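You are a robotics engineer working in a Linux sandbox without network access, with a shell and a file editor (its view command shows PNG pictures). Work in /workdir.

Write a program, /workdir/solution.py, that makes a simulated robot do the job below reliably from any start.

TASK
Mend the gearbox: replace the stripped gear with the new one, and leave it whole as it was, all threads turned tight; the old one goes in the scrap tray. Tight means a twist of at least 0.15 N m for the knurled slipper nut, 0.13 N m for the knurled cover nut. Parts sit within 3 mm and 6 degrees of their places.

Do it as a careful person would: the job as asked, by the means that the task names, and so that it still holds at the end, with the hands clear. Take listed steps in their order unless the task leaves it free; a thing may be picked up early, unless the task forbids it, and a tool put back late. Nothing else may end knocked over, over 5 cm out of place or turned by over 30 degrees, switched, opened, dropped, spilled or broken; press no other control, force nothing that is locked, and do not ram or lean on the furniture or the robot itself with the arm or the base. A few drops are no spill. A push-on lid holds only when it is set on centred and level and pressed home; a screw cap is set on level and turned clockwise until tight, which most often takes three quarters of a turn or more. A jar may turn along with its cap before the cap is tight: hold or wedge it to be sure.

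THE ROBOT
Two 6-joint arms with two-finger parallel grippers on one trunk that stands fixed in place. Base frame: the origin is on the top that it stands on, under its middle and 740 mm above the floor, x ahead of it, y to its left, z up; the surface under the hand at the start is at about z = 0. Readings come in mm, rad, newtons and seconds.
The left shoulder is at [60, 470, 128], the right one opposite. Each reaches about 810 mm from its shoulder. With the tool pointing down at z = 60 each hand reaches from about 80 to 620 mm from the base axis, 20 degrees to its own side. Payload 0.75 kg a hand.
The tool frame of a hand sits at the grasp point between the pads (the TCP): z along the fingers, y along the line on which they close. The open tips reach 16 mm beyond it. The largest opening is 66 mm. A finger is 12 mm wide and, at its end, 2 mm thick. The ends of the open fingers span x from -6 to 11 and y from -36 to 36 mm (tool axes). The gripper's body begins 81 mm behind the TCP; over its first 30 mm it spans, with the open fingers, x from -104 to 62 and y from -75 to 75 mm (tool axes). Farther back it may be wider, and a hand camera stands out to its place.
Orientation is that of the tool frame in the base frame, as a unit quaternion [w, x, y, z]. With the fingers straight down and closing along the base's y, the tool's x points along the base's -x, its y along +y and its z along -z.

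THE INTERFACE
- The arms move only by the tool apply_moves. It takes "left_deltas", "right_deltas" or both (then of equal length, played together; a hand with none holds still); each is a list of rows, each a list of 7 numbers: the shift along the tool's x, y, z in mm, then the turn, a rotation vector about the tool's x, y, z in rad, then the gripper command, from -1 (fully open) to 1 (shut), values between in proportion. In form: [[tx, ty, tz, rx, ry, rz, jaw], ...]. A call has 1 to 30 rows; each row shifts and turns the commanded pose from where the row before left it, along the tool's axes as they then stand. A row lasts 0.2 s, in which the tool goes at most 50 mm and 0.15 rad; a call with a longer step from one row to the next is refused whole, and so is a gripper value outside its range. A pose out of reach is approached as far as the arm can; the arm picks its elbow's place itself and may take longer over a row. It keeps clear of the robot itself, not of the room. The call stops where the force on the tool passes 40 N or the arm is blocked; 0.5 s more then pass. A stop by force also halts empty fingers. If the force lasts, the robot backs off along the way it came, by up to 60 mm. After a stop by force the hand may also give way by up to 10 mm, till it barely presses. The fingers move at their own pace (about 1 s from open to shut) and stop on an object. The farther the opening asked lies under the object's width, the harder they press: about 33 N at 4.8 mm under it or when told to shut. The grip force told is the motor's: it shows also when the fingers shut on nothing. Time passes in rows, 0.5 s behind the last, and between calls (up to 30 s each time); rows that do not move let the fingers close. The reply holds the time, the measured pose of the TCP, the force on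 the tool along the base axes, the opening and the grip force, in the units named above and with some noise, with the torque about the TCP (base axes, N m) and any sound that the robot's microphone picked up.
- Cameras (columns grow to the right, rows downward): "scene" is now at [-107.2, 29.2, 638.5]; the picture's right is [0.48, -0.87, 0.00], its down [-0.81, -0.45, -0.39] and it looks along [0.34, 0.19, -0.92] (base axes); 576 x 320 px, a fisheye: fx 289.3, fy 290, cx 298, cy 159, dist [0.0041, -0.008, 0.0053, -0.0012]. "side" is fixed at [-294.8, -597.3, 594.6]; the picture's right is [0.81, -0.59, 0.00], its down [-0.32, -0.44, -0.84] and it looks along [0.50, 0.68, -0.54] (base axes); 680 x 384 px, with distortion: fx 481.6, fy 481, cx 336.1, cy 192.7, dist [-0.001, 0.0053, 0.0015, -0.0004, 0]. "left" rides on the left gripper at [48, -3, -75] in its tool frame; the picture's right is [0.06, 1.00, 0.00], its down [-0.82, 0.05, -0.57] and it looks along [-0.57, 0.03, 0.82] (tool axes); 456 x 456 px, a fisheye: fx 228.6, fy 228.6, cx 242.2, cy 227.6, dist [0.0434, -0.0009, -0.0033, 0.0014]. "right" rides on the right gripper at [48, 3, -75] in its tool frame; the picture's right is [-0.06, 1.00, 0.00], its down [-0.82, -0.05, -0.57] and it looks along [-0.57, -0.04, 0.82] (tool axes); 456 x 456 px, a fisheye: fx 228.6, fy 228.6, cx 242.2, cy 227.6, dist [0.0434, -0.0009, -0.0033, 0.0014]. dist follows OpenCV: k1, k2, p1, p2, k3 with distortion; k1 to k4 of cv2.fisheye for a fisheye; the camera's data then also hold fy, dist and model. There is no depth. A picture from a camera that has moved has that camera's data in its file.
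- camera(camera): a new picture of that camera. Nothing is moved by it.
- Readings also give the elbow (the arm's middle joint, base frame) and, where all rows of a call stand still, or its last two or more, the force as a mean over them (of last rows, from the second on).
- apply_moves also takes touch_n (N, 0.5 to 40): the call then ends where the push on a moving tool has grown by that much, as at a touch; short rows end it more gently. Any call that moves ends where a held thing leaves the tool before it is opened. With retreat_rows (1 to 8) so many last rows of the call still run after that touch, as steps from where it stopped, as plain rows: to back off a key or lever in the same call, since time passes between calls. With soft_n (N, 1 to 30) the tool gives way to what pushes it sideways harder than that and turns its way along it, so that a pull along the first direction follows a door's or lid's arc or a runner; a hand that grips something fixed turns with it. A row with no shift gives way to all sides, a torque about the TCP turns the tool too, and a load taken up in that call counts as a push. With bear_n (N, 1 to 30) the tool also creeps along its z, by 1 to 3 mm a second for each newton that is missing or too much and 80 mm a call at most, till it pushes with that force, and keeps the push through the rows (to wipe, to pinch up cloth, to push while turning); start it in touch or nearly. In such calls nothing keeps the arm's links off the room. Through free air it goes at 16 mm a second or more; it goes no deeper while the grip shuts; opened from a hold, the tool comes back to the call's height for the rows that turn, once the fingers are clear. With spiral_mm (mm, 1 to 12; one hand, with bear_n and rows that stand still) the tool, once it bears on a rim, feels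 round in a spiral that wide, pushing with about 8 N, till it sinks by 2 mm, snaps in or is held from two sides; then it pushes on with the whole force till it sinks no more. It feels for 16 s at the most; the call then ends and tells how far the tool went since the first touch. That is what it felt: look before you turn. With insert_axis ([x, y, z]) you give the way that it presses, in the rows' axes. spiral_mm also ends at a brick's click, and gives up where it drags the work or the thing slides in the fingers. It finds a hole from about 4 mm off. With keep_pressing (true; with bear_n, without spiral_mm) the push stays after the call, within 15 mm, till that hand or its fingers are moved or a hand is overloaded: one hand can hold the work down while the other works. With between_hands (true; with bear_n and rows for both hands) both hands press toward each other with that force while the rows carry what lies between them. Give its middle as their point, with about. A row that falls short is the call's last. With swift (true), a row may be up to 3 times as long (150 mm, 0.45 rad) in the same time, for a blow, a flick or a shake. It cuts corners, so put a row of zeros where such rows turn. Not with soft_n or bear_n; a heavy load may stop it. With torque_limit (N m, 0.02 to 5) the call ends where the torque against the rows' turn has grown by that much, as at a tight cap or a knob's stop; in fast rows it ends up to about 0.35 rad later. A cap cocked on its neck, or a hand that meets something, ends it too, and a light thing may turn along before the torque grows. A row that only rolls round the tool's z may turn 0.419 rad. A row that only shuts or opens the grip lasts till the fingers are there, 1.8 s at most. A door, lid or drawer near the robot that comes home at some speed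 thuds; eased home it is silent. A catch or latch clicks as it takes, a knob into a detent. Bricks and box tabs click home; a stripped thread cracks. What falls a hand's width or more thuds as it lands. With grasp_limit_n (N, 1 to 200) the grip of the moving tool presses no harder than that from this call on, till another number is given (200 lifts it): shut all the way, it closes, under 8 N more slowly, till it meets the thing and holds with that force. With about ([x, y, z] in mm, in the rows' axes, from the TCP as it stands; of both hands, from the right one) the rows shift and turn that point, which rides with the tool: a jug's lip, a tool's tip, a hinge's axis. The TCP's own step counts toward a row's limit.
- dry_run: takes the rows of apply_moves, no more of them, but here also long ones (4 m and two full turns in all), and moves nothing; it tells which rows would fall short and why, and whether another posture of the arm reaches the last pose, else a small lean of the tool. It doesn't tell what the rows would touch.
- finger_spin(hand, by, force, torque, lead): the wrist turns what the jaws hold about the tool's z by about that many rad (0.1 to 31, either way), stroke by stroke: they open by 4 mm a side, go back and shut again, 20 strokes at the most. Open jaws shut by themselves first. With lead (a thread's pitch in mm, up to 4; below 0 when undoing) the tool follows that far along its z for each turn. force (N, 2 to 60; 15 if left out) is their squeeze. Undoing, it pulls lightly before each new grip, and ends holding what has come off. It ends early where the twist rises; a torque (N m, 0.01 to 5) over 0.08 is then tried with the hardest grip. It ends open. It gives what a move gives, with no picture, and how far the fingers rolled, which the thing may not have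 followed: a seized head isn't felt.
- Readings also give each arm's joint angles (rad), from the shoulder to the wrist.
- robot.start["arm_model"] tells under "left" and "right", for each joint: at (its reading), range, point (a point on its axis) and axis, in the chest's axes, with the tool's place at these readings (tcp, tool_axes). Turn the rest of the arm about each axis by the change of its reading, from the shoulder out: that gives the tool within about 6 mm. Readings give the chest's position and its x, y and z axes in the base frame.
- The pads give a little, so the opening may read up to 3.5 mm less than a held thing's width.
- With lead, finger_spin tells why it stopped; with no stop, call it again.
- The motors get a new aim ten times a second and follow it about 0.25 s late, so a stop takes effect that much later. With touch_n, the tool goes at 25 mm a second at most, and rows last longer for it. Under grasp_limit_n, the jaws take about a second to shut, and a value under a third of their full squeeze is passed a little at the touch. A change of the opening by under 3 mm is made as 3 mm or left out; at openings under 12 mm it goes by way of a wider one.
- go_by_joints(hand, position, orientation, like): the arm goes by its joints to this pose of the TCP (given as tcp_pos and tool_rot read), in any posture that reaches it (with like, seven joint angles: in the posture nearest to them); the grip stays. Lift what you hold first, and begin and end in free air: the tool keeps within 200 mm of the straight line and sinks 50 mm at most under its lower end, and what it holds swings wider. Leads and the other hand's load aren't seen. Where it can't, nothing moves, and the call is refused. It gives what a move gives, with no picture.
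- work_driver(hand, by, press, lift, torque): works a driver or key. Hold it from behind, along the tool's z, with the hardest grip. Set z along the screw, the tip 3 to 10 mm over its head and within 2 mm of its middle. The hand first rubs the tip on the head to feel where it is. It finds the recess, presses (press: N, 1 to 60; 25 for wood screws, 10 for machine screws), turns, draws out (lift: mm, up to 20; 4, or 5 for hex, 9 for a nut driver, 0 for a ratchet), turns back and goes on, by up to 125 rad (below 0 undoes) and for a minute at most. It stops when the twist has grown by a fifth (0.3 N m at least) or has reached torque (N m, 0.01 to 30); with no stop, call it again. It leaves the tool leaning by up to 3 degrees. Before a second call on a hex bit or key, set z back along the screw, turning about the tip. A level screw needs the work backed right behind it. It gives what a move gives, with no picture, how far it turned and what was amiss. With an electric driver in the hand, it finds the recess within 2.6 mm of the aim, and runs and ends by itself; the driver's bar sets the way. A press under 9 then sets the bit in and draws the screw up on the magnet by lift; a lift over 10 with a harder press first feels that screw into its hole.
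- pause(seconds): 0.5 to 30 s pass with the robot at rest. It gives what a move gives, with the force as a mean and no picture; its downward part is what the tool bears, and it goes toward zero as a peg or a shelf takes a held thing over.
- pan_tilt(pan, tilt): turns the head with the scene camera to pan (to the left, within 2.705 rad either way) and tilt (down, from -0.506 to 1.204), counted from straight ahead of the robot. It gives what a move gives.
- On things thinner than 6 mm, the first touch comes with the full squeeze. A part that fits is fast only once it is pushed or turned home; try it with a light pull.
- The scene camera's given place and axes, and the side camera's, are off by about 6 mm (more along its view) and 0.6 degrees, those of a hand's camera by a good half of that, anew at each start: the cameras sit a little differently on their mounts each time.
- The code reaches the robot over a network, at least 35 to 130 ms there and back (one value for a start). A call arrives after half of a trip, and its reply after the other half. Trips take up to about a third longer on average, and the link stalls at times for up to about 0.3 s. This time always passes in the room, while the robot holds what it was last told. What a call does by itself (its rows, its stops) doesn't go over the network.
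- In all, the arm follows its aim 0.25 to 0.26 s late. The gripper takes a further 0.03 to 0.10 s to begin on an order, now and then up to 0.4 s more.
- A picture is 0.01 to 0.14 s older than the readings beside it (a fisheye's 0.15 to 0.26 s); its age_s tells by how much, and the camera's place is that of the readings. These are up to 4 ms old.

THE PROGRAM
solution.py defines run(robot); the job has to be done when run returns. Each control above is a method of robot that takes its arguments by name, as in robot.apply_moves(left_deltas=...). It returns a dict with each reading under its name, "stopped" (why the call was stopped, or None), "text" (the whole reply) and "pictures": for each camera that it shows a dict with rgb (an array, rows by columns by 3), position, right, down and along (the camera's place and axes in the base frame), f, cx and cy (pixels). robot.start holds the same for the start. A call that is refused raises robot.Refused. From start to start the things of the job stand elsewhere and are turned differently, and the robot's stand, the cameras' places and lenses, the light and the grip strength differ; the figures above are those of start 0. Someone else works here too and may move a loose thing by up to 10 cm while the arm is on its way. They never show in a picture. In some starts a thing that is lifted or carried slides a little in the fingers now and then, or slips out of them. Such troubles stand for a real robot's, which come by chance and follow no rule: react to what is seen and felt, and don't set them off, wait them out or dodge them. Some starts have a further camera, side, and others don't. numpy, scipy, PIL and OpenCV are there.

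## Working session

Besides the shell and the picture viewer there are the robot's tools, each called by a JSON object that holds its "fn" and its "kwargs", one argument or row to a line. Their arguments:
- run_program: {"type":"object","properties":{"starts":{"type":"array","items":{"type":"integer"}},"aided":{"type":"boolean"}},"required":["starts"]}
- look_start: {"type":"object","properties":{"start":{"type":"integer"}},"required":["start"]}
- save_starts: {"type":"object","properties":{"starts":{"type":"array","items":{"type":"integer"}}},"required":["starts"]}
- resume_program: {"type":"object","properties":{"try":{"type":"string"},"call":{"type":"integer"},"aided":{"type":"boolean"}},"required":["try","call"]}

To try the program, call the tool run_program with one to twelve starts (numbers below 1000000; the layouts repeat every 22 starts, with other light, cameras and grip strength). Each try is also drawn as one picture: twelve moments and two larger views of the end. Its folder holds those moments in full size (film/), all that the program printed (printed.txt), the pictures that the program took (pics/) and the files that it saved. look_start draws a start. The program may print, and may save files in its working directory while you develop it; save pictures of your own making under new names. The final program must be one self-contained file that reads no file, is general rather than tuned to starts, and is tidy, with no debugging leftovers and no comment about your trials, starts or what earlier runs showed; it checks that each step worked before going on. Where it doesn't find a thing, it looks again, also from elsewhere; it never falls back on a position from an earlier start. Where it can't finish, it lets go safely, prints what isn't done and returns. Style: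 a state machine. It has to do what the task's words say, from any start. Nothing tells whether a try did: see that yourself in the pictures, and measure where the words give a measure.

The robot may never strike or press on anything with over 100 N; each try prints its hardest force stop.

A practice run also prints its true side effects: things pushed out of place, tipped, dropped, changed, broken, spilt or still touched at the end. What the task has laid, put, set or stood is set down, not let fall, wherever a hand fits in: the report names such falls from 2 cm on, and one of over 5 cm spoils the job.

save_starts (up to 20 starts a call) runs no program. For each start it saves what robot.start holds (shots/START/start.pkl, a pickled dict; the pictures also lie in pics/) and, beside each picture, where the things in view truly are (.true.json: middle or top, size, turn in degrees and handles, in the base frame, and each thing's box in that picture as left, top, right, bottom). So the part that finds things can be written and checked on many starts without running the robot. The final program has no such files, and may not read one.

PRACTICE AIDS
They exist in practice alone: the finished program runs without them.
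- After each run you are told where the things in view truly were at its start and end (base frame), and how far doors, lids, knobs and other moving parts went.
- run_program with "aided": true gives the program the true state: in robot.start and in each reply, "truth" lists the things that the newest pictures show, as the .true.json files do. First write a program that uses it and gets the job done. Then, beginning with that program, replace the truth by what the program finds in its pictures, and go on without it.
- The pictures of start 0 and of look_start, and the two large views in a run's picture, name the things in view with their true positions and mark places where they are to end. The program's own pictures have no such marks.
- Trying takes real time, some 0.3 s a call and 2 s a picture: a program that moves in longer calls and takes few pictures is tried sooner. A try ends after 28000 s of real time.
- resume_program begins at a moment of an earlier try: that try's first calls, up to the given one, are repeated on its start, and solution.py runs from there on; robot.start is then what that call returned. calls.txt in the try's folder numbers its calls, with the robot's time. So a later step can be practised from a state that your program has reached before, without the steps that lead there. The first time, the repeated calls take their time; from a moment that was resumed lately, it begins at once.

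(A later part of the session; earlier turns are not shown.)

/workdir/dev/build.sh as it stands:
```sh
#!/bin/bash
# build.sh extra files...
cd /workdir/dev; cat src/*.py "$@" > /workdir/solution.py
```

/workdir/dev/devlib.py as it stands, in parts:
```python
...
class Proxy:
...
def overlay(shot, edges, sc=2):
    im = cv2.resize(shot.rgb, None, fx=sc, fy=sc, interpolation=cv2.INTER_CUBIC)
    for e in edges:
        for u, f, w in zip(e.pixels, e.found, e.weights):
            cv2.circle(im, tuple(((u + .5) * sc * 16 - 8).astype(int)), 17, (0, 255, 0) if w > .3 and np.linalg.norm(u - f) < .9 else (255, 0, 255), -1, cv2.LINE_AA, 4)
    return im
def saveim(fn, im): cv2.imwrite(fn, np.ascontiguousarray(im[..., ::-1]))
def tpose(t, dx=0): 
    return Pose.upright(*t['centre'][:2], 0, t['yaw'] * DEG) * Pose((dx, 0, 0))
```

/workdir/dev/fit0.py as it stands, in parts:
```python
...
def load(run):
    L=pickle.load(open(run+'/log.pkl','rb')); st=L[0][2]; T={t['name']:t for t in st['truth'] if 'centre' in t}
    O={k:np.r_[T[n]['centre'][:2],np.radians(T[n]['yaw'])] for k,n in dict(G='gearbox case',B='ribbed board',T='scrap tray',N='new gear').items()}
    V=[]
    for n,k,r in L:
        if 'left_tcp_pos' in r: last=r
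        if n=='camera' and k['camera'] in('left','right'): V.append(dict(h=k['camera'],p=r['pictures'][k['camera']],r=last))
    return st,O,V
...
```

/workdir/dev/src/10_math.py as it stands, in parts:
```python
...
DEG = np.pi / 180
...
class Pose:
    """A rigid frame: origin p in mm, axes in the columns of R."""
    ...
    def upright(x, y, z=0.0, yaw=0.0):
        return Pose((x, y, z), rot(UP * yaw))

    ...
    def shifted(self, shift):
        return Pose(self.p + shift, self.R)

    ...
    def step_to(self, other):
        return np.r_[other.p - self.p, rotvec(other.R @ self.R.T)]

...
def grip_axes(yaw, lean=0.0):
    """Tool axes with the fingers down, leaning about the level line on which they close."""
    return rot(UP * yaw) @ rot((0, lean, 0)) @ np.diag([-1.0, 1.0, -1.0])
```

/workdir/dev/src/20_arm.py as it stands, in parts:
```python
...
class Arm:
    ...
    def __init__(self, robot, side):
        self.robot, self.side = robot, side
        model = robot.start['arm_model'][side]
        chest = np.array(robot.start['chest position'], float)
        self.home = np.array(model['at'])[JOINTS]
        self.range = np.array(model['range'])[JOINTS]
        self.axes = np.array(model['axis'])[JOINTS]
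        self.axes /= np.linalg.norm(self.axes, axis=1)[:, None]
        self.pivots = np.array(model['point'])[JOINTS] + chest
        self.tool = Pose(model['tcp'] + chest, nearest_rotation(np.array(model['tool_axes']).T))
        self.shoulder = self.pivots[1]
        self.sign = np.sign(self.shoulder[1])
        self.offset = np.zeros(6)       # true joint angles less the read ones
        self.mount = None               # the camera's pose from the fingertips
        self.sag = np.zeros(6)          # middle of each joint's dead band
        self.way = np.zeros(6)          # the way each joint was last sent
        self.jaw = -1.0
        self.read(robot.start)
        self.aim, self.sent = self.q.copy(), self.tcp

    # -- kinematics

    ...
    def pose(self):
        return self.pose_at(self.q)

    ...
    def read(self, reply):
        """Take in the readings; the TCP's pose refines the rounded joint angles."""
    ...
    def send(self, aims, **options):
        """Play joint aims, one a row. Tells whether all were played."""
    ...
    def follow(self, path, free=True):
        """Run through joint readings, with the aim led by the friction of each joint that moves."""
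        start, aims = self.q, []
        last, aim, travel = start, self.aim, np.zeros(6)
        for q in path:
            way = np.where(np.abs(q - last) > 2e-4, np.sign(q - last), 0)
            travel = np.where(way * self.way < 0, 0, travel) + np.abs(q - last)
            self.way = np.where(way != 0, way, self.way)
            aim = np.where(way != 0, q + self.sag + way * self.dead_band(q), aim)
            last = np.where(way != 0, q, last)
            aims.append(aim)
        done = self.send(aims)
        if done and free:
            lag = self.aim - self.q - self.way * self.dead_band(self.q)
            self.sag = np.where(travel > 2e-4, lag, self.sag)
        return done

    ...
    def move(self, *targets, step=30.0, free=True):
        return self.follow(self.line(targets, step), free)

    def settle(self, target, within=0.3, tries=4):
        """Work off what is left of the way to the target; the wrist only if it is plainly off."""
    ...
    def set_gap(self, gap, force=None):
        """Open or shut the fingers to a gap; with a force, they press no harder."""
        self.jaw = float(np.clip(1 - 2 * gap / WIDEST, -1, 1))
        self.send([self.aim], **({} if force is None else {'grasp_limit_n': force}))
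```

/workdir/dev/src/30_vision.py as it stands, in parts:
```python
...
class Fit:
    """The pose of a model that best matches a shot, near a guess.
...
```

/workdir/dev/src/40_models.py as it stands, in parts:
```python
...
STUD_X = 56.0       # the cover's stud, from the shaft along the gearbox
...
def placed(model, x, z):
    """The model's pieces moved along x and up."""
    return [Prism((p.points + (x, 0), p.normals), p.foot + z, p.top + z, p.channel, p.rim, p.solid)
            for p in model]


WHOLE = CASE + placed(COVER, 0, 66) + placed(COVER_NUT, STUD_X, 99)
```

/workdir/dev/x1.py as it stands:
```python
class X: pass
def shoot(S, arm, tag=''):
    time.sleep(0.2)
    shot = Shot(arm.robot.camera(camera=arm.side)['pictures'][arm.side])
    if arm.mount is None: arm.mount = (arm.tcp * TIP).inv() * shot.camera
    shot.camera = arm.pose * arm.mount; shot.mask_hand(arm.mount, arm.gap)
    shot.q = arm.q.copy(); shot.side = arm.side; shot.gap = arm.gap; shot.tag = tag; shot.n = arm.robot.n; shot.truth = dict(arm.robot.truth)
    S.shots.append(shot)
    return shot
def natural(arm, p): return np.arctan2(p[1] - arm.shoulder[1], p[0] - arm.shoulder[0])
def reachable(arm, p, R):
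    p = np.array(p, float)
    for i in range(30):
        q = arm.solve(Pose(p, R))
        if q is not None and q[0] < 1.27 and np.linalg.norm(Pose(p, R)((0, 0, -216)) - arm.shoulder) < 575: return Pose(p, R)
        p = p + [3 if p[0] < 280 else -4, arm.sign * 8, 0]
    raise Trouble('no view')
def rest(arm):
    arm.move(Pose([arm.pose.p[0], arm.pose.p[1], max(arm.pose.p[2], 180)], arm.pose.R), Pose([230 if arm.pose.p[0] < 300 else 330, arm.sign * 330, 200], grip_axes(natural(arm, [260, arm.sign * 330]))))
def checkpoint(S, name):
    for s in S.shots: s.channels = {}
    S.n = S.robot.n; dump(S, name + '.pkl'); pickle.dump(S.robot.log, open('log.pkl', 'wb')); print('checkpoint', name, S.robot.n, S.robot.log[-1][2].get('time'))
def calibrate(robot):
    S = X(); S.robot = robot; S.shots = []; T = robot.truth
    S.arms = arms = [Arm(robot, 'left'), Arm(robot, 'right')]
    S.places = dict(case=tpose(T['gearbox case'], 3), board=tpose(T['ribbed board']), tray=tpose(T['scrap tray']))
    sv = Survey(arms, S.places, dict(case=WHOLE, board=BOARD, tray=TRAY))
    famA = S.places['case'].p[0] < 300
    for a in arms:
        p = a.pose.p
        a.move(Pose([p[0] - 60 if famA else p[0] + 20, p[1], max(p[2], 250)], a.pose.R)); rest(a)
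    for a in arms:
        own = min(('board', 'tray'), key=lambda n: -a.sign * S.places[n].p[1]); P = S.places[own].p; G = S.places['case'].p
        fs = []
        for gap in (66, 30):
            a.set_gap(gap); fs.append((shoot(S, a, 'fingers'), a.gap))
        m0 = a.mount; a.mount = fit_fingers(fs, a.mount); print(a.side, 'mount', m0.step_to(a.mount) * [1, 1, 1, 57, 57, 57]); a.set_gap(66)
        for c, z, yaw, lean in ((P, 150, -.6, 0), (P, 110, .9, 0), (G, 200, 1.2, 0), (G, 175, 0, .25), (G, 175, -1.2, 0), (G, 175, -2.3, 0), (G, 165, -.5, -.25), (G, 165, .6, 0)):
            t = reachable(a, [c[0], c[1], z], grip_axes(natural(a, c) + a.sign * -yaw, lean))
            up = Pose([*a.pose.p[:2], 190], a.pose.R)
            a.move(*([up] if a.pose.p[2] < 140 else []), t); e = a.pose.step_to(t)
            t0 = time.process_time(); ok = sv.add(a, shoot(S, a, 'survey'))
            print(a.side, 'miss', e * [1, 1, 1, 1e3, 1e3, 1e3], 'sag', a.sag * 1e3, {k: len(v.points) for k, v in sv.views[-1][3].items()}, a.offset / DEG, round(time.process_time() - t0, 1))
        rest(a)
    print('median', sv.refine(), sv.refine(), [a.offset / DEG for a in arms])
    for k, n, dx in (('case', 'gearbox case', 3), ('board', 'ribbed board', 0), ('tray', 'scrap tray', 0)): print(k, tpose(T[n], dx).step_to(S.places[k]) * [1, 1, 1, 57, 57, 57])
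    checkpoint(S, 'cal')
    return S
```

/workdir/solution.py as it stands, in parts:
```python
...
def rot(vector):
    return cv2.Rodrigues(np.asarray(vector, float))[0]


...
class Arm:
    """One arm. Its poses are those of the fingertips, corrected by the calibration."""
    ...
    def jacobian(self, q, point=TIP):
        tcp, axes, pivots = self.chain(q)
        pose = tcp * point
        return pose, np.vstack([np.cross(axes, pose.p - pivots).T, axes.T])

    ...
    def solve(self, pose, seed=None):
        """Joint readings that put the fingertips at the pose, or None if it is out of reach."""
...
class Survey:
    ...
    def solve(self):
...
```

{"fn": "run_program", "kwargs": {
  "starts": [0,9,13,21],
  "aided": true
}}

```text
start 0: the program ran to its end; ended at 70 s after 48 calls; force stops 0; side effects: none; picture: runs/007_start0/film.png
truly, at the start (base frame, mm): gearbox case middle [175.0, 26.0, 65.0], turned -102.0 degrees; new gear middle [114.0, 275.0, 12.0], turned -89.0 degrees; clutch cover middle [170.0, 5.0, 102.0], turned -102.0 degrees; knurled cover nut middle [163.0, -32.0, 105.0], turned -102.0 degrees; scrap tray top [100.0, -227.0, 4.0], turned -106.0 degrees; leaflet middle [379.0, 0.0, 133.0], turned -91.0 degrees; ribbed board middle [115.0, 227.0, 7.0], turned -89.0 degrees; scrap tray middle [100.0, -227.0, 14.0], turned -106.0 degrees; sensor plug middle [234.0, 485.0, 6.0], turned 90.0 degrees; sensor lead middle [338.0, 506.0, 3.0]
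truly, at the end (base frame, mm): gearbox case middle [175.0, 26.0, 65.0], turned -102.0 degrees; new gear middle [114.0, 275.0, 12.0], turned -89.0 degrees; clutch cover middle [170.0, 5.0, 102.0], turned -102.0 degrees; knurled cover nut middle [163.0, -32.0, 105.0], turned -102.0 degrees; scrap tray top [100.0, -227.0, 4.0], turned -106.0 degrees; ribbed board middle [115.0, 227.0, 7.0], turned -89.0 degrees; sensor plug middle [234.0, 485.0, 6.0], turned 90.0 degrees; scrap tray middle [100.0, -227.0, 14.0], turned -106.0 degrees; sensor plug middle [234.0, 527.0, 6.0], turned 90.0 degrees; sensor lead middle [338.0, 506.0, 3.0]; blue phase plug middle [232.0, 571.0, 6.0], turned 90.0 degrees; blue phase plug middle [232.0, 613.0, 6.0], turned 90.0 degrees; blue phase lead middle [338.0, 593.0, 3.0]; leaflet middle [379.0, 0.0, 133.0], turned -91.0 degrees
36  -2.55   3.96 -12.89  -0.34   6.88] sag [ -4.09  -0.73 -15.26   9.42   5.24  -6.74] {'case': 173, 'board': 50} [ 0.14  0.74 -0.78 -1.65  0.56 -0.09] 0.1
left miss [-0.32  2.07 -0.82  2.48 -2.84  9.14] sag [-4.29 -8.2  -0.24  8.26 -0.72  2.53] {'case': 189, 'board': 31} [ 0.14  0.75 -0.77 -1.64  0.46 -0.03] 0.1
left miss [-2.34  0.23 -1.18  5.75  0.2  -6.61] sag [ 1.46 -7.01  1.95  6.73  1.44  1.72] {'case': 195, 'board': 40} [ 0.19  0.84 -0.84 -1.85  0.46  0.07] 0.2
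left miss [ 1.93 -0.54  0.08 -1.11 -0.7   0.8 ] sag [-2.26 -4.17 -2.44  6.39  1.71 -1.18] {'case': 178, 'board': 33} [ 0.19  0.85 -0.87 -1.9   0.51  0.06] 0.2
left miss [ 0.42  0.46 -0.03  2.25  3.18 -5.64] sag [ -5.9   -3.58  -3.69  11.29   4.32 -11.97] {'case': 121} [ 0.19  0.7  -0.65 -1.9   0.39  0.01] 0.1
left miss [-0.53 -1.11  1.07 -6.86 -4.61  0.64] sag [-2.78 -6.73 -2.84  8.96 -1.34 -8.03] {'case': 188, 'tray': 52} [ 0.33  0.7  -0.63 -1.79  0.34 -0.01] 0.2
right mount [-0.92  1.9  -2.58 -0.61  0.3   0.01]
right miss [-1.78  0.17 -0.14  6.79  8.42 -3.54] sag [-0.44  4.81 -5.21  6.88  4.18 -4.52] {'case': 62, 'tray': 38} [ 0.11 -0.22 -0.1   2.33 -0.39 -0.8 ] 0.3
right miss [ 0.7  -0.92  0.57 -0.98 -3.82 -3.97] sag [-0.92  1.48 -4.74  2.71  6.83  0.35] {'tray': 29} [-0.15 -0.57  0.59  2.97 -1.06 -1.04] 0.2
right miss [-1.17  0.45  2.6  13.8   2.38  6.78] sag [-1.2  -8.21  1.02  9.16 -1.75 -6.19] {'case': 158, 'tray': 52} [-1.17 -0.64  0.42  3.54 -0.34 -2.35] 0.3
right miss [ 0.96 -1.67 -0.61 -2.3  -4.44 -8.77] sag [ -3.03 -13.27  11.61   5.95  -6.38   0.87] {'case': 146} [-1.17 -0.51  0.33  3.58 -0.33 -2.37] 0.2
right miss [0.11 1.99 0.7  3.15 1.88 0.36] sag [-3.17 -8.2   1.7   8.76 -3.95  0.31] {'case': 166} [-1.09 -0.29  0.09  3.49 -0.27 -2.24] 0.2
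right miss [ 0.86 -1.2  -0.9  -2.85 -6.02  1.7 ] sag [ -2.65 -10.76   8.45   2.15  -7.34  -0.82] {'case': 173} [-1.12 -0.29  0.05  3.54 -0.29 -2.26] 0.2
right miss [-0.02  1.    0.75 -4.17  5.26  9.52] sag [ -4.99  -5.17  -2.31   9.37   2.05 -15.35] {'case': 122} [-1.11 -0.33  0.11  3.51 -0.38 -2.24] 0.2
right miss [-0.6   0.59 -1.01  0.28 -2.75 -3.61] sag [-2.1  -4.53  0.09  6.86 -2.14 -8.73] {'case': 174, 'board': 44} [-1.1  -0.42  0.25  3.64 -0.48 -2.31] 0.3
median 0.3871271832483949 0.38690743322540055 [array([ 0.42,  0.46, -0.31, -1.82,  0.39, -0.08]), array([-1.09, -0.48,  0.35,  3.65, -0.59, -2.3 ])]
case [0.54 2.14 0.   0.   0.   0.48]
board [0.8  1.66 0.   0.   0.   0.38]
tray [3.08 3.61 0.   0.   0.   0.4 ]
checkpoint cal 48 69.5

start 9: the program ran to its end; ended at 69 s after 48 calls; force stops 0; side effects: none; picture: runs/007_start9/film.png
truly, at the start (base frame, mm): gearbox case middle [146.0, 24.0, 65.0], turned -115.0 degrees; new gear middle [163.0, 321.0, 12.0], turned -92.0 degrees; clutch cover middle [137.0, 4.0, 102.0], turned -115.0 degrees; knurled cover nut middle [121.0, -29.0, 105.0], turned -115.0 degrees; scrap tray top [109.0, -202.0, 4.0], turned -104.0 degrees; leaflet middle [412.0, 59.0, 133.0], turned -98.0 degrees; scrap tray middle [109.0, -202.0, 14.0], turned -104.0 degrees; ribbed board middle [162.0, 273.0, 7.0], turned -92.0 degrees
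truly, at the end (base frame, mm): gearbox case middle [146.0, 24.0, 65.0], turned -115.0 degrees; new gear middle [163.0, 321.0, 12.0], turned -92.0 degrees; clutch cover middle [137.0, 4.0, 102.0], turned -115.0 degrees; knurled cover nut middle [121.0, -29.0, 105.0], turned -115.0 degrees; scrap tray top [109.0, -202.0, 4.0], turned -104.0 degrees; ribbed board middle [162.0, 273.0, 7.0], turned -92.0 degrees; scrap tray middle [109.0, -202.0, 14.0], turned -104.0 degrees; sensor plug middle [285.0, 535.0, 6.0], turned 90.0 degrees; sensor plug middle [285.0, 577.0, 6.0], turned 90.0 degrees; leaflet middle [412.0, 59.0, 133.0], turned -98.0 degrees; sensor lead middle [388.0, 556.0, 3.0]; blue phase plug middle [282.0, 621.0, 6.0], turned 90.0 degrees; blue phase plug middle [282.0, 663.0, 6.0], turned 90.0 degrees; blue phase lead middle [388.0, 642.0, 3.0]
.76   8.29   2.85  -3.2 ] {'case': 140, 'board': 49} [-0.39 -0.07  0.12  1.59  1.74 -2.57] 0.1
left miss [ 0.31  1.81  0.15  2.5  -5.61  1.99] sag [-2.36  1.13 -4.61  2.97  1.63  0.04] {'case': 130, 'board': 36, 'tray': 29} [-0.78  0.05  0.01  1.58  1.7  -2.51] 0.2
left miss [-1.21 -0.72 -0.15 -2.31  0.67 -1.5 ] sag [ 0.47  0.79 -3.66  4.35 -0.95  1.23] {'case': 186, 'board': 52} [-0.74  0.06  0.04  1.57  1.59 -2.45] 0.1
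left miss [0.84 0.52 0.43 3.04 0.08 4.95] sag [-1.54  1.89 -6.56  3.39  3.73  4.27] {'case': 119, 'board': 37} [-0.74  0.15 -0.04  1.55  1.64 -2.47] 0.2
left miss [ 0.64 -0.52 -1.84  4.32  1.35 -9.5 ] sag [-4.43  7.66 -7.06  6.38  1.77 -8.93] {'case': 110} [-0.77  0.05  0.12  1.6   1.58 -2.5 ] 0.1
left miss [-1.65 -0.52  1.24 -6.18 -0.59  2.31] sag [-0.66  2.67 -5.03  7.84 -1.34 -3.06] {'case': 177, 'tray': 43} [-0.71 -0.01  0.18  1.62  1.56 -2.49] 0.2
right mount [-1.48 -0.57  0.3   0.17  0.21 -0.16]
right miss [-2.93  0.3   0.66  7.14 12.31 -0.68] sag [-4.71  0.2   0.94  9.17  1.41 -9.32] {'tray': 35} [-0.05 -0.39 -0.58  0.72  1.43  0.25] 0.2
right miss [ 2.06  0.18 -0.18  1.87 -6.33  0.09] sag [ -8.3    0.42   1.41   3.35  -2.95 -10.87] {'tray': 46} [ 0.2   1.11 -1.06  1.15  1.26 -0.46] 0.3
right miss [-1.31  1.73  4.21  4.31  3.98  6.11] sag [ -6.6    2.29 -15.14   8.43   8.81 -15.41] {'case': 132, 'tray': 47} [ 0.34  0.18 -0.11 -0.23 -0.12  0.36] 0.3
right miss [-1.38 -1.89 -1.25 -0.23 -7.46 -8.18] sag [-2.58 -6.93  2.44  4.46 -1.19 -2.28] {'case': 129, 'board': 37, 'tray': 34} [ 0.68  0.25 -0.1  -0.62 -0.21  0.72] 0.2
right miss [-1.18  1.08 -0.54 -0.55  1.91  3.61] sag [ 0.05 -3.63 -0.29  6.13 -0.72 -3.39] {'case': 165, 'tray': 41} [ 0.89  0.07  0.16 -0.8  -0.45  1.  ] 0.2
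right miss [ 0.58 -0.01  0.61  0.5   0.98 -2.36] sag [-1.9  -3.44 -2.58  7.22  1.17 -3.05] {'case': 127, 'tray': 34} [ 0.87  0.07  0.17 -0.8  -0.5   0.98] 0.2
right miss [ 0.36 -0.63 -0.3   0.28 -3.31  6.6 ] sag [-2.45 -5.97  1.73  5.56 -2.41 -9.76] {'case': 103} [ 0.88  0.01  0.25 -0.84 -0.57  0.98] 0.2
right miss [-1.16  1.19  0.63 -0.42  4.14  1.71] sag [ -0.91  -2.36  -5.26   9.44   2.6  -10.39] {'case': 174, 'board': 46} [ 0.88 -0.06  0.33 -0.83 -0.65  0.97] 0.2
median 0.32403912754933184 0.3237667527984667 [array([-1.3 , -0.03,  0.19,  1.59,  1.54, -2.47]), array([ 0.74, -0.1 ,  0.42, -0.87, -0.81,  0.72])]
case [-1.5  -1.57  0.    0.    0.    0.38]
board [-4.18 -2.4   0.    0.    0.    0.35]
tray [ 0.77 -1.29  0.    0.    0.    0.84]
checkpoint cal 48 68.9

start 13: the program ran to its end; ended at 68 s after 48 calls; force stops 0; side effects: none; picture: runs/007_start13/film.png
truly, at the start (base frame, mm): gearbox case middle [427.0, -59.0, 65.0], turned 117.0 degrees; new gear middle [411.0, -364.0, 12.0], turned 95.0 degrees; clutch cover middle [417.0, -39.0, 102.0], turned 117.0 degrees; knurled cover nut middle [401.0, -6.0, 105.0], turned 117.0 degrees; scrap tray top [436.0, 178.0, 4.0], turned 120.0 degrees; leaflet middle [176.0, -67.0, 133.0], turned 94.0 degrees; scrap tray middle [436.0, 178.0, 14.0], turned 120.0 degrees; ribbed board middle [406.0, -316.0, 7.0], turned 95.0 degrees
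truly, at the end (base frame, mm): gearbox case middle [427.0, -59.0, 65.0], turned 117.0 degrees; new gear middle [411.0, -364.0, 12.0], turned 95.0 degrees; clutch cover middle [417.0, -39.0, 102.0], turned 117.0 degrees; knurled cover nut middle [401.0, -6.0, 105.0], turned 117.0 degrees; scrap tray top [436.0, 178.0, 4.0], turned 120.0 degrees; ribbed board middle [406.0, -316.0, 7.0], turned 95.0 degrees; scrap tray middle [436.0, 178.0, 14.0], turned 120.0 degrees; leaflet middle [176.0, -67.0, 133.0], turned 94.0 degrees; sensor plug middle [265.0, -585.0, 6.0], turned -90.0 degrees; sensor plug middle [265.0, -627.0, 6.0], turned -90.0 degrees; sensor lead middle [161.0, -606.0, 3.0]; blue phase plug middle [268.0, -671.0, 6.0], turned -90.0 degrees; blue phase plug middle [268.0, -713.0, 6.0], turned -90.0 degrees
1.11 -3.01] {'case': 74} [-0.06 -1.36  2.56  0.13 -0.89 -1.91] 0.1
left miss [-0.94  0.34 -0.14  1.78  2.55  2.51] sag [ -2.17 -10.58   6.46   1.81  -0.07   0.19] {'case': 182, 'tray': 42} [-0.09 -0.37  0.88  0.07 -0.26 -2.38] 0.1
left miss [-0.37 -1.83  0.67 -5.39 -1.78 -0.62] sag [-0.19 -9.68  2.63  3.67 -2.52  1.82] {'case': 115, 'tray': 40} [-0.03 -0.34  0.84 -0.06 -0.34 -2.17] 0.1
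left miss [-0.04 -0.48  0.17  0.37 -1.59 -0.96] sag [ 1.08 -8.48  0.02  2.   -1.77  1.93] {'case': 99, 'tray': 41} [-0.01 -0.23  0.67 -0.15 -0.24 -2.15] 0.1
left miss [ 0.88  1.    0.44 -0.36 -3.47 -4.17] sag [ -0.67 -13.16   7.24   0.54  -7.24  -3.63] {'case': 143, 'tray': 36} [-0.05 -0.11  0.47 -0.06 -0.13 -2.34] 0.2
left miss [-0.35  0.25 -1.62  1.99  5.07  1.1 ] sag [ -1.63 -11.06   9.14   3.43  -6.59  -3.19] {'case': 172, 'board': 52, 'tray': 34} [-0.1  -0.18  0.61 -0.02 -0.11 -2.32] 0.2
right mount [-4.95 -0.84  7.19  0.17  0.07  0.09]
right miss [-0.46  0.65  1.39  0.95 -5.41 -9.37] sag [  4.44  -5.2    1.23 -10.5   -0.39  10.12] {'board': 52} [-0.07 -0.11 -0.07  0.82  0.91 -0.6 ] 0.3
right miss [ 1.43  0.01  0.19  3.44 -4.68  8.12] sag [ 2.27 -5.2   0.51 -9.11 -5.36 -0.54] {'case': 125, 'board': 48} [-0.97 -0.31  0.27  1.55  0.88 -1.68] 0.3
right miss [-0.75 -0.61  0.48  4.05  8.3   0.08] sag [-1.33 -6.63  1.13 -0.12 -1.89 -2.62] {'case': 177} [-0.84 -0.06 -0.04  1.53  0.98 -1.58] 0.2
right miss [-0.87  0.25  2.28  3.14 -9.17 -2.44] sag [  1.72 -16.65   9.06  -3.15  -8.46   2.73] {'case': 186, 'board': 52} [-0.8   0.53 -0.9   1.41  1.42 -1.72] 0.2
right miss [ 0.25  1.83 -1.35 -1.77  1.31  3.72] sag [ 3.93 -7.26 -2.56 -3.4  -4.09  1.19] {'case': 173} [-0.71  0.46 -0.77  1.38  1.34 -1.54] 0.2
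right miss [ 0.51 -1.01 -0.53 -0.14  3.64 -3.64] sag [ 0.75 -6.64 -1.54 -0.94 -2.98  2.  ] {'case': 154, 'board': 52} [-0.74  0.57 -0.93  1.36  1.43 -1.66] 0.2
right miss [-0.45  0.09  0.27  0.33 -4.    6.47] sag [  2.2  -11.21   6.02  -2.85  -9.33  -2.49] {'case': 176, 'tray': 33} [-0.68  0.2  -0.31  1.47  1.08 -1.37] 0.3
right miss [-0.51 -1.64 -0.88 -4.75  5.61  1.82] sag [  0.39 -11.63   9.72  -1.91  -5.31  -6.03] {'case': 191, 'tray': 50} [-0.68  0.23 -0.36  1.49  1.12 -1.42] 0.2
median 0.382241092893742 0.3832123043938169 [array([-0.13, -0.14,  0.53, -0.08,  0.04, -2.36]), array([-0.67,  0.27, -0.42,  1.47,  1.14, -1.44])]
case [-0.54  0.75  0.    0.    0.   -0.26]
board [-0.82  1.07  0.    0.    0.    0.24]
tray [-1.15  0.98  0.    0.    0.    0.12]
checkpoint cal 48 67.6

start 21: the program ran to its end; ended at 70 s after 48 calls; force stops 0; side effects: none; picture: runs/007_start21/film.png
truly, at the start (base frame, mm): gearbox case middle [206.0, 8.0, 65.0], turned -52.0 degrees; new gear middle [174.0, 315.0, 12.0], turned -87.0 degrees; clutch cover middle [219.0, -9.0, 102.0], turned -52.0 degrees; knurled cover nut middle [242.0, -38.0, 105.0], turned -52.0 degrees; scrap tray top [156.0, -211.0, 4.0], turned -112.0 degrees; leaflet middle [431.0, 18.0, 133.0], turned -88.0 degrees; scrap tray middle [156.0, -211.0, 14.0], turned -112.0 degrees; ribbed board middle [177.0, 267.0, 7.0], turned -87.0 degrees
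truly, at the end (base frame, mm): gearbox case middle [206.0, 8.0, 65.0], turned -52.0 degrees; new gear middle [174.0, 315.0, 12.0], turned -87.0 degrees; clutch cover middle [219.0, -9.0, 102.0], turned -52.0 degrees; knurled cover nut middle [242.0, -38.0, 105.0], turned -52.0 degrees; scrap tray top [156.0, -211.0, 4.0], turned -112.0 degrees; ribbed board middle [177.0, 267.0, 7.0], turned -87.0 degrees; scrap tray middle [156.0, -211.0, 14.0], turned -112.0 degrees; sensor plug middle [285.0, 535.0, 6.0], turned 90.0 degrees; sensor plug middle [285.0, 577.0, 6.0], turned 90.0 degrees; sensor lead middle [388.0, 556.0, 3.0]; blue phase plug middle [282.0, 621.0, 6.0], turned 90.0 degrees; leaflet middle [431.0, 18.0, 133.0], turned -88.0 degrees; blue phase plug middle [282.0, 663.0, 6.0], turned 90.0 degrees; blue phase lead middle [388.0, 642.0, 3.0]
   0.06   0.14] sag [ -4.81 -10.04  10.72   9.75  -8.59  -3.92] {'case': 190} [-0.38  0.26 -0.09  2.46  1.13  1.66] 0.1
left miss [-0.8   0.64  0.17  5.75 -3.31  5.92] sag [-2.37 -9.94 10.82  6.63 -4.45  4.2 ] {'case': 189} [-0.37  0.24 -0.09  2.44  1.17  1.67] 0.1
left miss [ 0.74 -1.61  1.35 -6.31  0.22 -1.64] sag [-3.73 -7.41  2.15  8.77 -4.26  1.35] {'case': 175, 'board': 34} [-0.36  0.41 -0.25  2.41  1.25  1.7 ] 0.1
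left miss [ 0.54 -1.42 -0.1   2.81 -2.27  0.49] sag [ -2.54   0.89 -11.07   5.74   2.58   2.85] {'case': 191} [-0.35  0.4  -0.26  2.37  1.29  1.71] 0.1
left miss [ 0.16 -0.   -1.65  1.77  0.53 -8.81] sag [-3.86  2.3  -7.76  7.87 -1.53 -7.36] {'case': 162} [-0.37  0.3  -0.08  2.44  1.12  1.67] 0.1
left miss [-0.42  0.69  0.34  0.91  2.94  4.99] sag [-4.63  0.68 -6.3  10.37  0.41 -3.06] {'case': 190, 'tray': 52} [-0.65  0.29 -0.08  2.42  1.1   1.66] 0.2
right mount [-4.39 -0.35 -2.81  0.07 -0.29  0.2 ]
right miss [-1.37  3.17  3.25 11.1   6.93 -3.85] sag [-3.55 -3.54 -2.75  6.63  2.56 -7.85] {'case': 77, 'tray': 51} [ 0.08 -1.46  1.27 -1.59 -2.32 -4.29] 0.4
right miss [-1.69 -0.15 -0.13 -1.17  1.38  2.65] sag [ 1.44 -4.63 -1.24  7.61  3.68 -5.86] {'tray': 49} [ 0.04 -1.08  1.01 -2.12 -2.47 -4.36] 0.2
right miss [ 1.73 -0.5   1.08 10.4  -5.62 -6.95] sag [ -1.34 -15.21  12.13   5.43 -10.78  -2.01] {'case': 184, 'tray': 33} [ 0.86 -0.03 -0.08 -2.22 -1.51 -2.93] 0.3
right miss [ 0.18 -0.86 -0.91 -4.75  2.72 -6.6 ] sag [ -3.34 -13.98  14.08   7.64  -8.49   3.02] {'case': 180, 'board': 34} [ 0.88  0.18 -0.3  -2.27 -1.39 -3.09] 0.2
right miss [-0.32  1.67  2.04  5.92 -1.5   8.43] sag [ -1.84 -12.21   4.29   7.94  -6.57  -3.89] {'case': 194, 'board': 31, 'tray': 31} [ 0.97  0.25 -0.27 -2.21 -1.52 -2.91] 0.3
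right miss [-1.06  1.01  0.47 -0.51  4.55 -0.99] sag [-1.01 -7.39 -5.24 12.14 -0.07 -1.74] {'case': 190} [ 0.96  0.28 -0.31 -2.23 -1.49 -2.93] 0.2
right miss [ 2.27 -1.49 -1.51  0.28 -4.19  2.3 ] sag [ -5.45 -10.69   5.06   9.22  -9.2   -7.19] {'case': 180} [ 0.99  0.15 -0.07 -2.27 -1.67 -2.93] 0.2
right miss [-2.73 -0.54  0.49 -8.64 -0.4   4.75] sag [ 0.79 -8.56 -0.04  6.45  1.93 -5.86] {'case': 185, 'board': 52} [ 1.01  0.11 -0.04 -2.22 -1.67 -2.93] 0.2
median 0.42146187098264165 0.4225355243018405 [array([-1.48,  0.24, -0.04,  2.45,  1.41,  1.71]), array([ 1.  ,  0.11, -0.  , -2.07, -1.72, -2.95])]
case [1.09 0.01 0.   0.   0.   0.9 ]
board [-2.31 -0.96  0.    0.    0.    0.46]
tray [ 4.38 -0.67  0.    0.    0.    0.3 ]
checkpoint cal 48 69.7
```

```bash
cd /workdir/dev; python - <<'E'
import re
s=open('src/20_arm.py').read()
s=s.replace("""        self.aim, self.sent = self.q.copy(), self.tcp

    # -- kinematics""","""        level = Pose(self.tcp.p, grip_axes(0))
        self.aim = self.q.copy()
        self.sent = level if np.linalg.norm(self.tcp.step_to(level)) < 2 * DEG else self.tcp

    # -- kinematics""")
open('src/20_arm.py','w').write(s)
s=open('x1.py').read()
s=s.replace("            print(a.side, 'miss'","            if 0: print(a.side, 'miss'")
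s+='''
def look_case(S, arm, model, others=(), tag='case'):
    shot = shoot(S, arm, tag); g = S.places['case']
    top = Pose((0, 0, 100)); m = placed(model, 0, -100)
    f = Fit(shot, m, g * top, [4, 4, 1.5, .3 * DEG, .3 * DEG, 2 * DEG], others)
    new = Pose.upright(*f.pose.p[:2], f.pose.p[2] - 100, f.pose.yaw)
    print('look', arm.side, g.step_to(new)[[0, 1, 2, 5]] * [1, 1, 1, 57], 'z', round(new.p[2], 2), 'tilt', round(f.pose.tilt / DEG, 2), f.good, f.count)
    saveim(f'fit_{shot.n:03d}.png', overlay(shot, [f.edges]))
    S.places['case'] = new
    return shot
def goto(arm, t, step=30, within=.3):
    arm.move(t, step=step); e0 = arm.pose.step_to(t); n = arm.robot.n
    e = arm.settle(t, within); print('  goto', t.p, 'first', e0 * [1, 1, 1, 1e3, 1e3, 1e3], 'then', round(e, 2), 'calls', arm.robot.n - n)
def brief(r): return ' | '.join(l for l in r['text'].split('\\n') if not l.startswith(('left', 'right', 'chest', 'head')))
def show(arm):
    r = arm.reply; h = arm.side
    print('   at', arm.pose.p, 'yaw', round(arm.pose.yaw, 2), 'F', r[h + '_force'], 'T', r[h + '_torque'], 'gap', arm.gap, r[h + '_finger_force'])
def spin(arm, **k):
    r = arm.robot.finger_spin(hand=arm.side, **k); arm.read(r); arm.aim, arm.sent = arm.q.copy(), arm.tcp; arm.way *= 0
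    arm.jaw = 1 if r[arm.side + '_finger_force'] > 3 else 1 - 2 * arm.gap / 66
    print('spin', k, brief(r)); show(arm)
    return r
'''
open('x1.py','w').write(s)
E
cat > m.py <<'E'
def run(robot):
    robot = Proxy(robot); S = calibrate(robot); a = S.arms[1]
    R = grip_axes(natural(a, S.places['case'].p) - .5)
    N = lambda z: Pose(S.places['case']((STUD_X, 0, z)), R)
    a.set_gap(34); a.move(N(170)); goto(a, N(135)); look_case(S, a, WHOLE)
    goto(a, N(118)); look_case(S, a, WHOLE)
    goto(a, N(102.5), 5); shoot(S, a, 'at nut'); checkpoint(S, 'atnut')
    for i in range(7):
        r = spin(a, by=-4.0, lead=-1.0, force=15)
        shoot(S, a, 'spun'); print(robot.truth['knurled cover nut'])
        if a.jaw == 1: break
    checkpoint(S, 'spun')
E
./build.sh devlib.py x1.py m.py
```

```text
(no output)
```

{"fn": "run_program", "kwargs": {
  "starts": [21],
  "aided": true
}}

```text
start 21: the program ran to its end; ended at 124 s after 70 calls; force stops 0; side effects: cover nut is still touched; picture: runs/008_start21/film.png
truly, at the start (base frame, mm): gearbox case middle [206.0, 8.0, 65.0], turned -52.0 degrees; new gear middle [174.0, 315.0, 12.0], turned -87.0 degrees; clutch cover middle [219.0, -9.0, 102.0], turned -52.0 degrees; knurled cover nut middle [242.0, -38.0, 105.0], turned -52.0 degrees; scrap tray top [156.0, -211.0, 4.0], turned -112.0 degrees; leaflet middle [431.0, 18.0, 133.0], turned -88.0 degrees; scrap tray middle [156.0, -211.0, 14.0], turned -112.0 degrees; ribbed board middle [177.0, 267.0, 7.0], turned -87.0 degrees
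truly, at the end (base frame, mm): gearbox case middle [206.0, 8.0, 65.0], turned -52.0 degrees; new gear middle [174.0, 315.0, 12.0], turned -87.0 degrees; clutch cover middle [219.0, -9.0, 102.0], turned -52.0 degrees; knurled cover nut middle [242.0, -38.0, 106.0], turned 119.0 degrees; scrap tray top [156.0, -211.0, 4.0], turned -112.0 degrees; leaflet middle [431.0, 18.0, 133.0], turned -88.0 degrees; scrap tray middle [156.0, -211.0, 14.0], turned -112.0 degrees; ribbed board middle [177.0, 267.0, 7.0], turned -87.0 degrees; sensor plug middle [285.0, 535.0, 6.0], turned 90.0 degrees; sensor plug middle [285.0, 577.0, 6.0], turned 90.0 degrees; sensor lead middle [388.0, 556.0, 3.0]; blue phase plug middle [282.0, 621.0, 6.0], turned 90.0 degrees; blue phase plug middle [282.0, 663.0, 6.0], turned 90.0 degrees; blue phase lead middle [388.0, 642.0, 3.0]
left mount [ 1.13 -2.05 -3.62 -0.36  0.17  0.28]
right mount [-4.38  0.14 -2.89  0.07 -0.3   0.18]
median 0.3908223697028709 0.39364306485075595 [array([-1.51,  0.12,  0.17,  2.52,  1.27,  1.63]), array([ 1.07,  0.1 , -0.01, -2.12, -1.7 , -3.05])]
case [0.83 0.14 0.   0.   0.   0.97]
board [-2.9  -0.8   0.    0.    0.    0.47]
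tray [ 4.32 -0.65  0.    0.    0.    0.49]
checkpoint cal 48 70.2
  goto [243.9  -37.76 135.  ] first [ 0.02 -0.55 -2.37  1.42 -1.18 -2.23] then 0.86 calls 4
look right [ 0.95 -0.27 -0.19 -0.02] z -0.19 tilt 0.07 88 143
  goto [244.84 -38.04 117.81] first [ 1.08  1.63 -2.21  0.27  2.52  1.12] then 1.65 calls 4
look right [-0.2  -0.05 -0.42  0.06] z -0.61 tilt 0.14 92 132
  goto [244.69 -38.05 101.89] first [ 0.29  1.62 -1.17 -3.18  0.72 -2.93] then 1.27 calls 4
checkpoint atnut 68 None
  !! 69 finger_spin the arm has no room for the strokes ['fingers rolled: -3.194', 'strokes: 5', 'stopped: the arm has no room for the strokes']
spin {'by': -4.0, 'lead': -1.0, 'force': 15} time: 123.6 | fingers rolled: -3.194 | strokes: 5 | stopped: the arm has no room for the strokes
   at [243.42 -39.76  99.37] yaw 1.15 F [3.6, 4.6, 2.0] T [-0.2, 0.17, 0.03] gap 19.2 16.2
{'name': 'knurled cover nut', 'centre': [242.0, -38.0, 106.0], 'size': [20.0, 20.0, 13.0], 'yaw': 119.0, 'tilt': 0, 'foot_top_z': [99.0, 112.0]}
checkpoint spun 70 None
```

```bash
cd /workdir; cat runs/008_start21/printed.txt; ls runs/008_start21 runs/008_start21/pics | grep -v json
```

```text
left mount [ 1.13 -2.05 -3.62 -0.36  0.17  0.28]
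right mount [-4.38  0.14 -2.89  0.07 -0.3   0.18]
median 0.3908223697028709 0.39364306485075595 [array([-1.51,  0.12,  0.17,  2.52,  1.27,  1.63]), array([ 1.07,  0.1 , -0.01, -2.12, -1.7 , -3.05])]
case [0.83 0.14 0.   0.   0.   0.97]
board [-2.9  -0.8   0.    0.    0.    0.47]
tray [ 4.32 -0.65  0.    0.    0.    0.49]
checkpoint cal 48 70.2
  goto [243.9  -37.76 135.  ] first [ 0.02 -0.55 -2.37  1.42 -1.18 -2.23] then 0.86 calls 4
look right [ 0.95 -0.27 -0.19 -0.02] z -0.19 tilt 0.07 88 143
  goto [244.84 -38.04 117.81] first [ 1.08  1.63 -2.21  0.27  2.52  1.12] then 1.65 calls 4
look right [-0.2  -0.05 -0.42  0.06] z -0.61 tilt 0.14 92 132
  goto [244.69 -38.05 101.89] first [ 0.29  1.62 -1.17 -3.18  0.72 -2.93] then 1.27 calls 4
checkpoint atnut 68 None
  !! 69 finger_spin the arm has no room for the strokes ['fingers rolled: -3.194', 'strokes: 5', 'stopped: the arm has no room for the strokes']
spin {'by': -4.0, 'lead': -1.0, 'force': 15} time: 123.6 | fingers rolled: -3.194 | strokes: 5 | stopped: the arm has no room for the strokes
   at [243.42 -39.76  99.37] yaw 1.15 F [3.6, 4.6, 2.0] T [-0.2, 0.17, 0.03] gap 19.2 16.2
{'name': 'knurled cover nut', 'centre': [242.0, -38.0, 106.0], 'size': [20.0, 20.0, 13.0], 'yaw': 119.0, 'tilt': 0, 'foot_top_z': [99.0, 112.0]}
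checkpoint spun 70 None
runs/008_start21:
atnut.pkl
cal.pkl
calls.txt
film
film.png
fit_056.png
fit_062.png
log.pkl
pics
printed.txt
solution.py
spun.pkl

runs/008_start21/pics:
000_left.png
000_right.png
000_scene.png
000_side.png
007_left.png
009_left.png
013_left.png
015_left.png
018_left.png
021_left.png
023_left.png
026_left.png
028_left.png
031_left.png
034_right.png
037_right.png
040_right.png
043_right.png
045_right.png
048_right.png
050_right.png
053_right.png
055_right.png
058_right.png
069_right.png
076_right.png
083_right.png
086_right.png
```

```bash
cd /workdir; cat > dev/rep.py <<'E'
import sys,pickle; sys.path.insert(0,'/workdir')
import solution as s, numpy as np
def replay(run,h):
    L=pickle.load(open(run+'/log.pkl','rb'))
    class R: start=L[0][2]
    a=s.Arm(R,h); a.offset*=0; sent=a.sent; out=[]
    def ik(T,q):
        q=q.copy()
        for _ in range(20):
            at,J=a.jacobian(q,s.Pose()); q+=np.linalg.solve(J,at.step_to(T))
        return q
    for i,(n,k,r) in enumerate(L):
        if n=='apply_moves' and h+'_deltas' in k:
            for w in k[h+'_deltas']: sent=sent*s.Pose(w[:3],s.rot(w[3:6]))
            a.read(r); out.append((i,len(k[h+'_deltas']),ik(sent,a.q),a.q.copy(),a.pose.p,r))
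    return a,out
if __name__=='__main__':
    a,o=replay(sys.argv[1],sys.argv[2]); last=None
    for i,n,aim,q,p,r in o:
        if last and i>=int(sys.argv[3]): print(i,n,'daim',np.round((aim-last[0])*1e3,1),'dq',np.round((q-last[1])*1e3,1),'lag',np.round((aim-q)*1e3,1),p,r['time'])
        last=(aim,q)
E
python dev/rep.py runs/008_start21 right 48
```

```text
48 13 daim [-591.9 -977.2 1057.3   13.4  -89.8  682.2] dq [-585.7 -966.9 1040.1   11.2  -90.   677.7] lag [ -2.  -11.9  20.3   0.9 -15.4   6.3] [ 221.19 -329.5   203.57] 70.2
49 1 daim [ 0. -0.  0. -0. -0.  0.] dq [-6.  -2.8  2.6  3.8  1.  -5.3] lag [  4.   -9.1  17.7  -2.9 -16.4  11.6] [ 220.74 -330.44  203.45] 71.8
50 10 daim [ 479.9  882.6 -907.9  -12.7   44.6  321.8] dq [ 482.8  865.3 -875.2  -14.4   31.6  330.1] lag [  1.1   8.2 -15.   -1.1  -3.5   3.3] [241.76 -45.95 164.91] 74.4
51 1 daim [  -4.1    5.8  101.    11.1 -108.1   -7.5] dq [ -0.2   8.2  75.2   5.1 -90.6  -5.1] lag [ -2.7   5.8  10.8   4.9 -21.    0.9] [241.9  -43.23 138.47] 75.2
52 1 daim [ -0.5 -28.1  11.9  -0.  -11.1   0. ] dq [ -0.8   0.9  11.1   5.8 -10.8  -0.4] lag [ -2.5 -23.2  11.5  -0.9 -21.3   1.3] [240.94 -43.19 134.81] 76.0
53 1 daim [ 4.1 -3.1  0.4 -7.1 -0.   0. ] dq [-0.  -3.3 -0.6  0.2 -1.4 -1.5] lag [  1.6 -23.1  12.5  -8.2 -19.9   2.8] [241.09 -42.79 136.48] 76.9
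54 1 daim [ 0.5 -0.7  2.2 -6.5 -0.   0. ] dq [-0.  -0.4  0.6 -8.9 -1.  -3.9] lag [  2.2 -23.3  14.1  -5.8 -18.8   6.7] [242.88 -43.53 136.4 ] 77.7
55 1 daim [ 1.6 -0.8  2.5  0.   0.   6.4] dq [-0.  -0.7  1.5 -0.  -0.2  8.8] lag [  3.8 -23.5  15.1  -5.8 -18.6   4.3] [242.75 -43.81 136.27] 78.5
57 1 daim [ -5.1  34.8  43.8   9.  -53.2  -7.4] dq [  0.3   0.5  50.2  -0.  -48.9   0.3] lag [ -1.6  10.8   8.7   3.3 -22.9  -3.4] [241.79 -45.67 121.08] 79.6
58 1 daim [ -0.7   9.6 -21.7  -0.    0.    0. ] dq [ -0.4  17.  -12.4   4.9  -2.5  -3.2] lag [ -1.9   3.4  -0.6  -1.7 -20.4  -0.2] [242.52 -42.03 116.81] 80.5
59 1 daim [ -2.5 -34.4  20.8   0.   -0.   -0. ] dq [-1.4 -6.5  7.7 -1.2 -0.8 -1.8] lag [ -3.  -24.5  12.6  -0.4 -19.6   1.6] [242.62 -44.01 117.57] 81.2
60 1 daim [-0.6 -2.7  0.   0.  -0.  -0. ] dq [-0.2 -0.9  1.3 -0.1 -0.2 -0.1] lag [ -3.4 -26.3  11.2  -0.4 -19.4   1.7] [242.6  -44.32 117.6 ] 82.0
61 1 daim [ -0.3  -1.9 -14.1  -0.    0.    0. ] dq [-0.1 -0.4 -7.1 -0.4  0.6  0. ] lag [ -3.6 -27.8   4.2   0.1 -20.    1.7] [243.42 -42.79 119.84] 82.8
63 4 daim [  4.1  34.8  56.5  -4.1 -49.7   1.4] dq [ -0.5   0.3  52.7  -0.1 -51.3  -2.1] lag [  1.    6.7   8.   -4.  -18.4   5.1] [242.48 -45.65 104.13] 84.5
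64 1 daim [  0.8   6.6 -20.4   0.   -0.   -0. ] dq [ 0.2 10.3 -8.5  0.1 -2.4  0. ] lag [  1.6   2.9  -3.9  -4.  -15.9   5.1] [243.45 -43.25 101.75] 85.3
65 1 daim [  0.6 -27.1  -1.8   0.   10.9  -0. ] dq [  0.2   0.8 -11.2   0.5  16.    2.3] lag [  2.  -25.    5.5  -4.6 -21.1   2.8] [243.09 -43.54 104.71] 86.0
66 1 daim [  0.   -2.3  23.5  -0.  -15.5   0. ] dq [ -0.4  -9.9  25.7  -0.6 -23.7  -0.3] lag [  2.4 -17.3   3.3  -4.  -12.8   3.1] [242.69 -45.21 101.75] 86.8
67 1 daim [  0.4  33.1 -30.2  -0.   21.    0. ] dq [  0.3   8.3 -21.3  -0.3  22.3  -5.1] lag [  2.6   7.5  -5.7  -3.6 -14.2   8.1] [242.97 -44.45 104.19] 87.6
```

```bash
cd /workdir/dev; python - <<'E'
s=open('src/20_arm.py').read()
s=s.replace("        done = self.send(aims)\n","        done = self.send(aims + [aim] * (3 if np.abs(path[-1] - start).max() > 0.02 else 2))\n")
open('src/20_arm.py','w').write(s)
E
cat > m.py <<'E'
def run(robot):
    robot = Proxy(robot); S = X(); S.robot = robot; S.shots = []; T = robot.truth
    arms = [Arm(robot, 'left'), Arm(robot, 'right')]; G = tpose(T['gearbox case'], 3).p; famA = G[0] < 300
    for a in arms:
        p = a.pose.p
        a.move(Pose([p[0] - 60 if famA else p[0] + 20, p[1], max(p[2], 250)], a.pose.R)); rest(a)
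    rng = np.random.default_rng(1); out = []
    for a in arms:
        for c in ([G[0], G[1], 190], [230 if famA else 400, a.sign * 280, 75]):
            t0 = reachable(a, c, grip_axes(natural(a, c)))
            a.move(Pose([*t0.p[:2], 190], t0.R), t0)
            for i in range(9):
                t = t0.shifted(rng.uniform(-1, 1, 3) * ([12, 12, 20] if i % 3 != 2 else [1, 1, 20])) if i % 3 != 1 else t.shifted(rng.uniform(-1.5, 1.5, 3))
                a.move(t, step=10); e = [np.linalg.norm(a.pose.p - t.p)]
                for k in range(3): e.append(a.settle(t, .3, 1))
                out.append(e)
        a.move(Pose([*a.pose.p[:2], 190], a.pose.R)); rest(a)
    out = np.array(out); print(np.median(out, 0), np.percentile(out, 90, 0))
    checkpoint(S, 'x')
E
./build.sh devlib.py x1.py m.py
```

```text
(no output)
```

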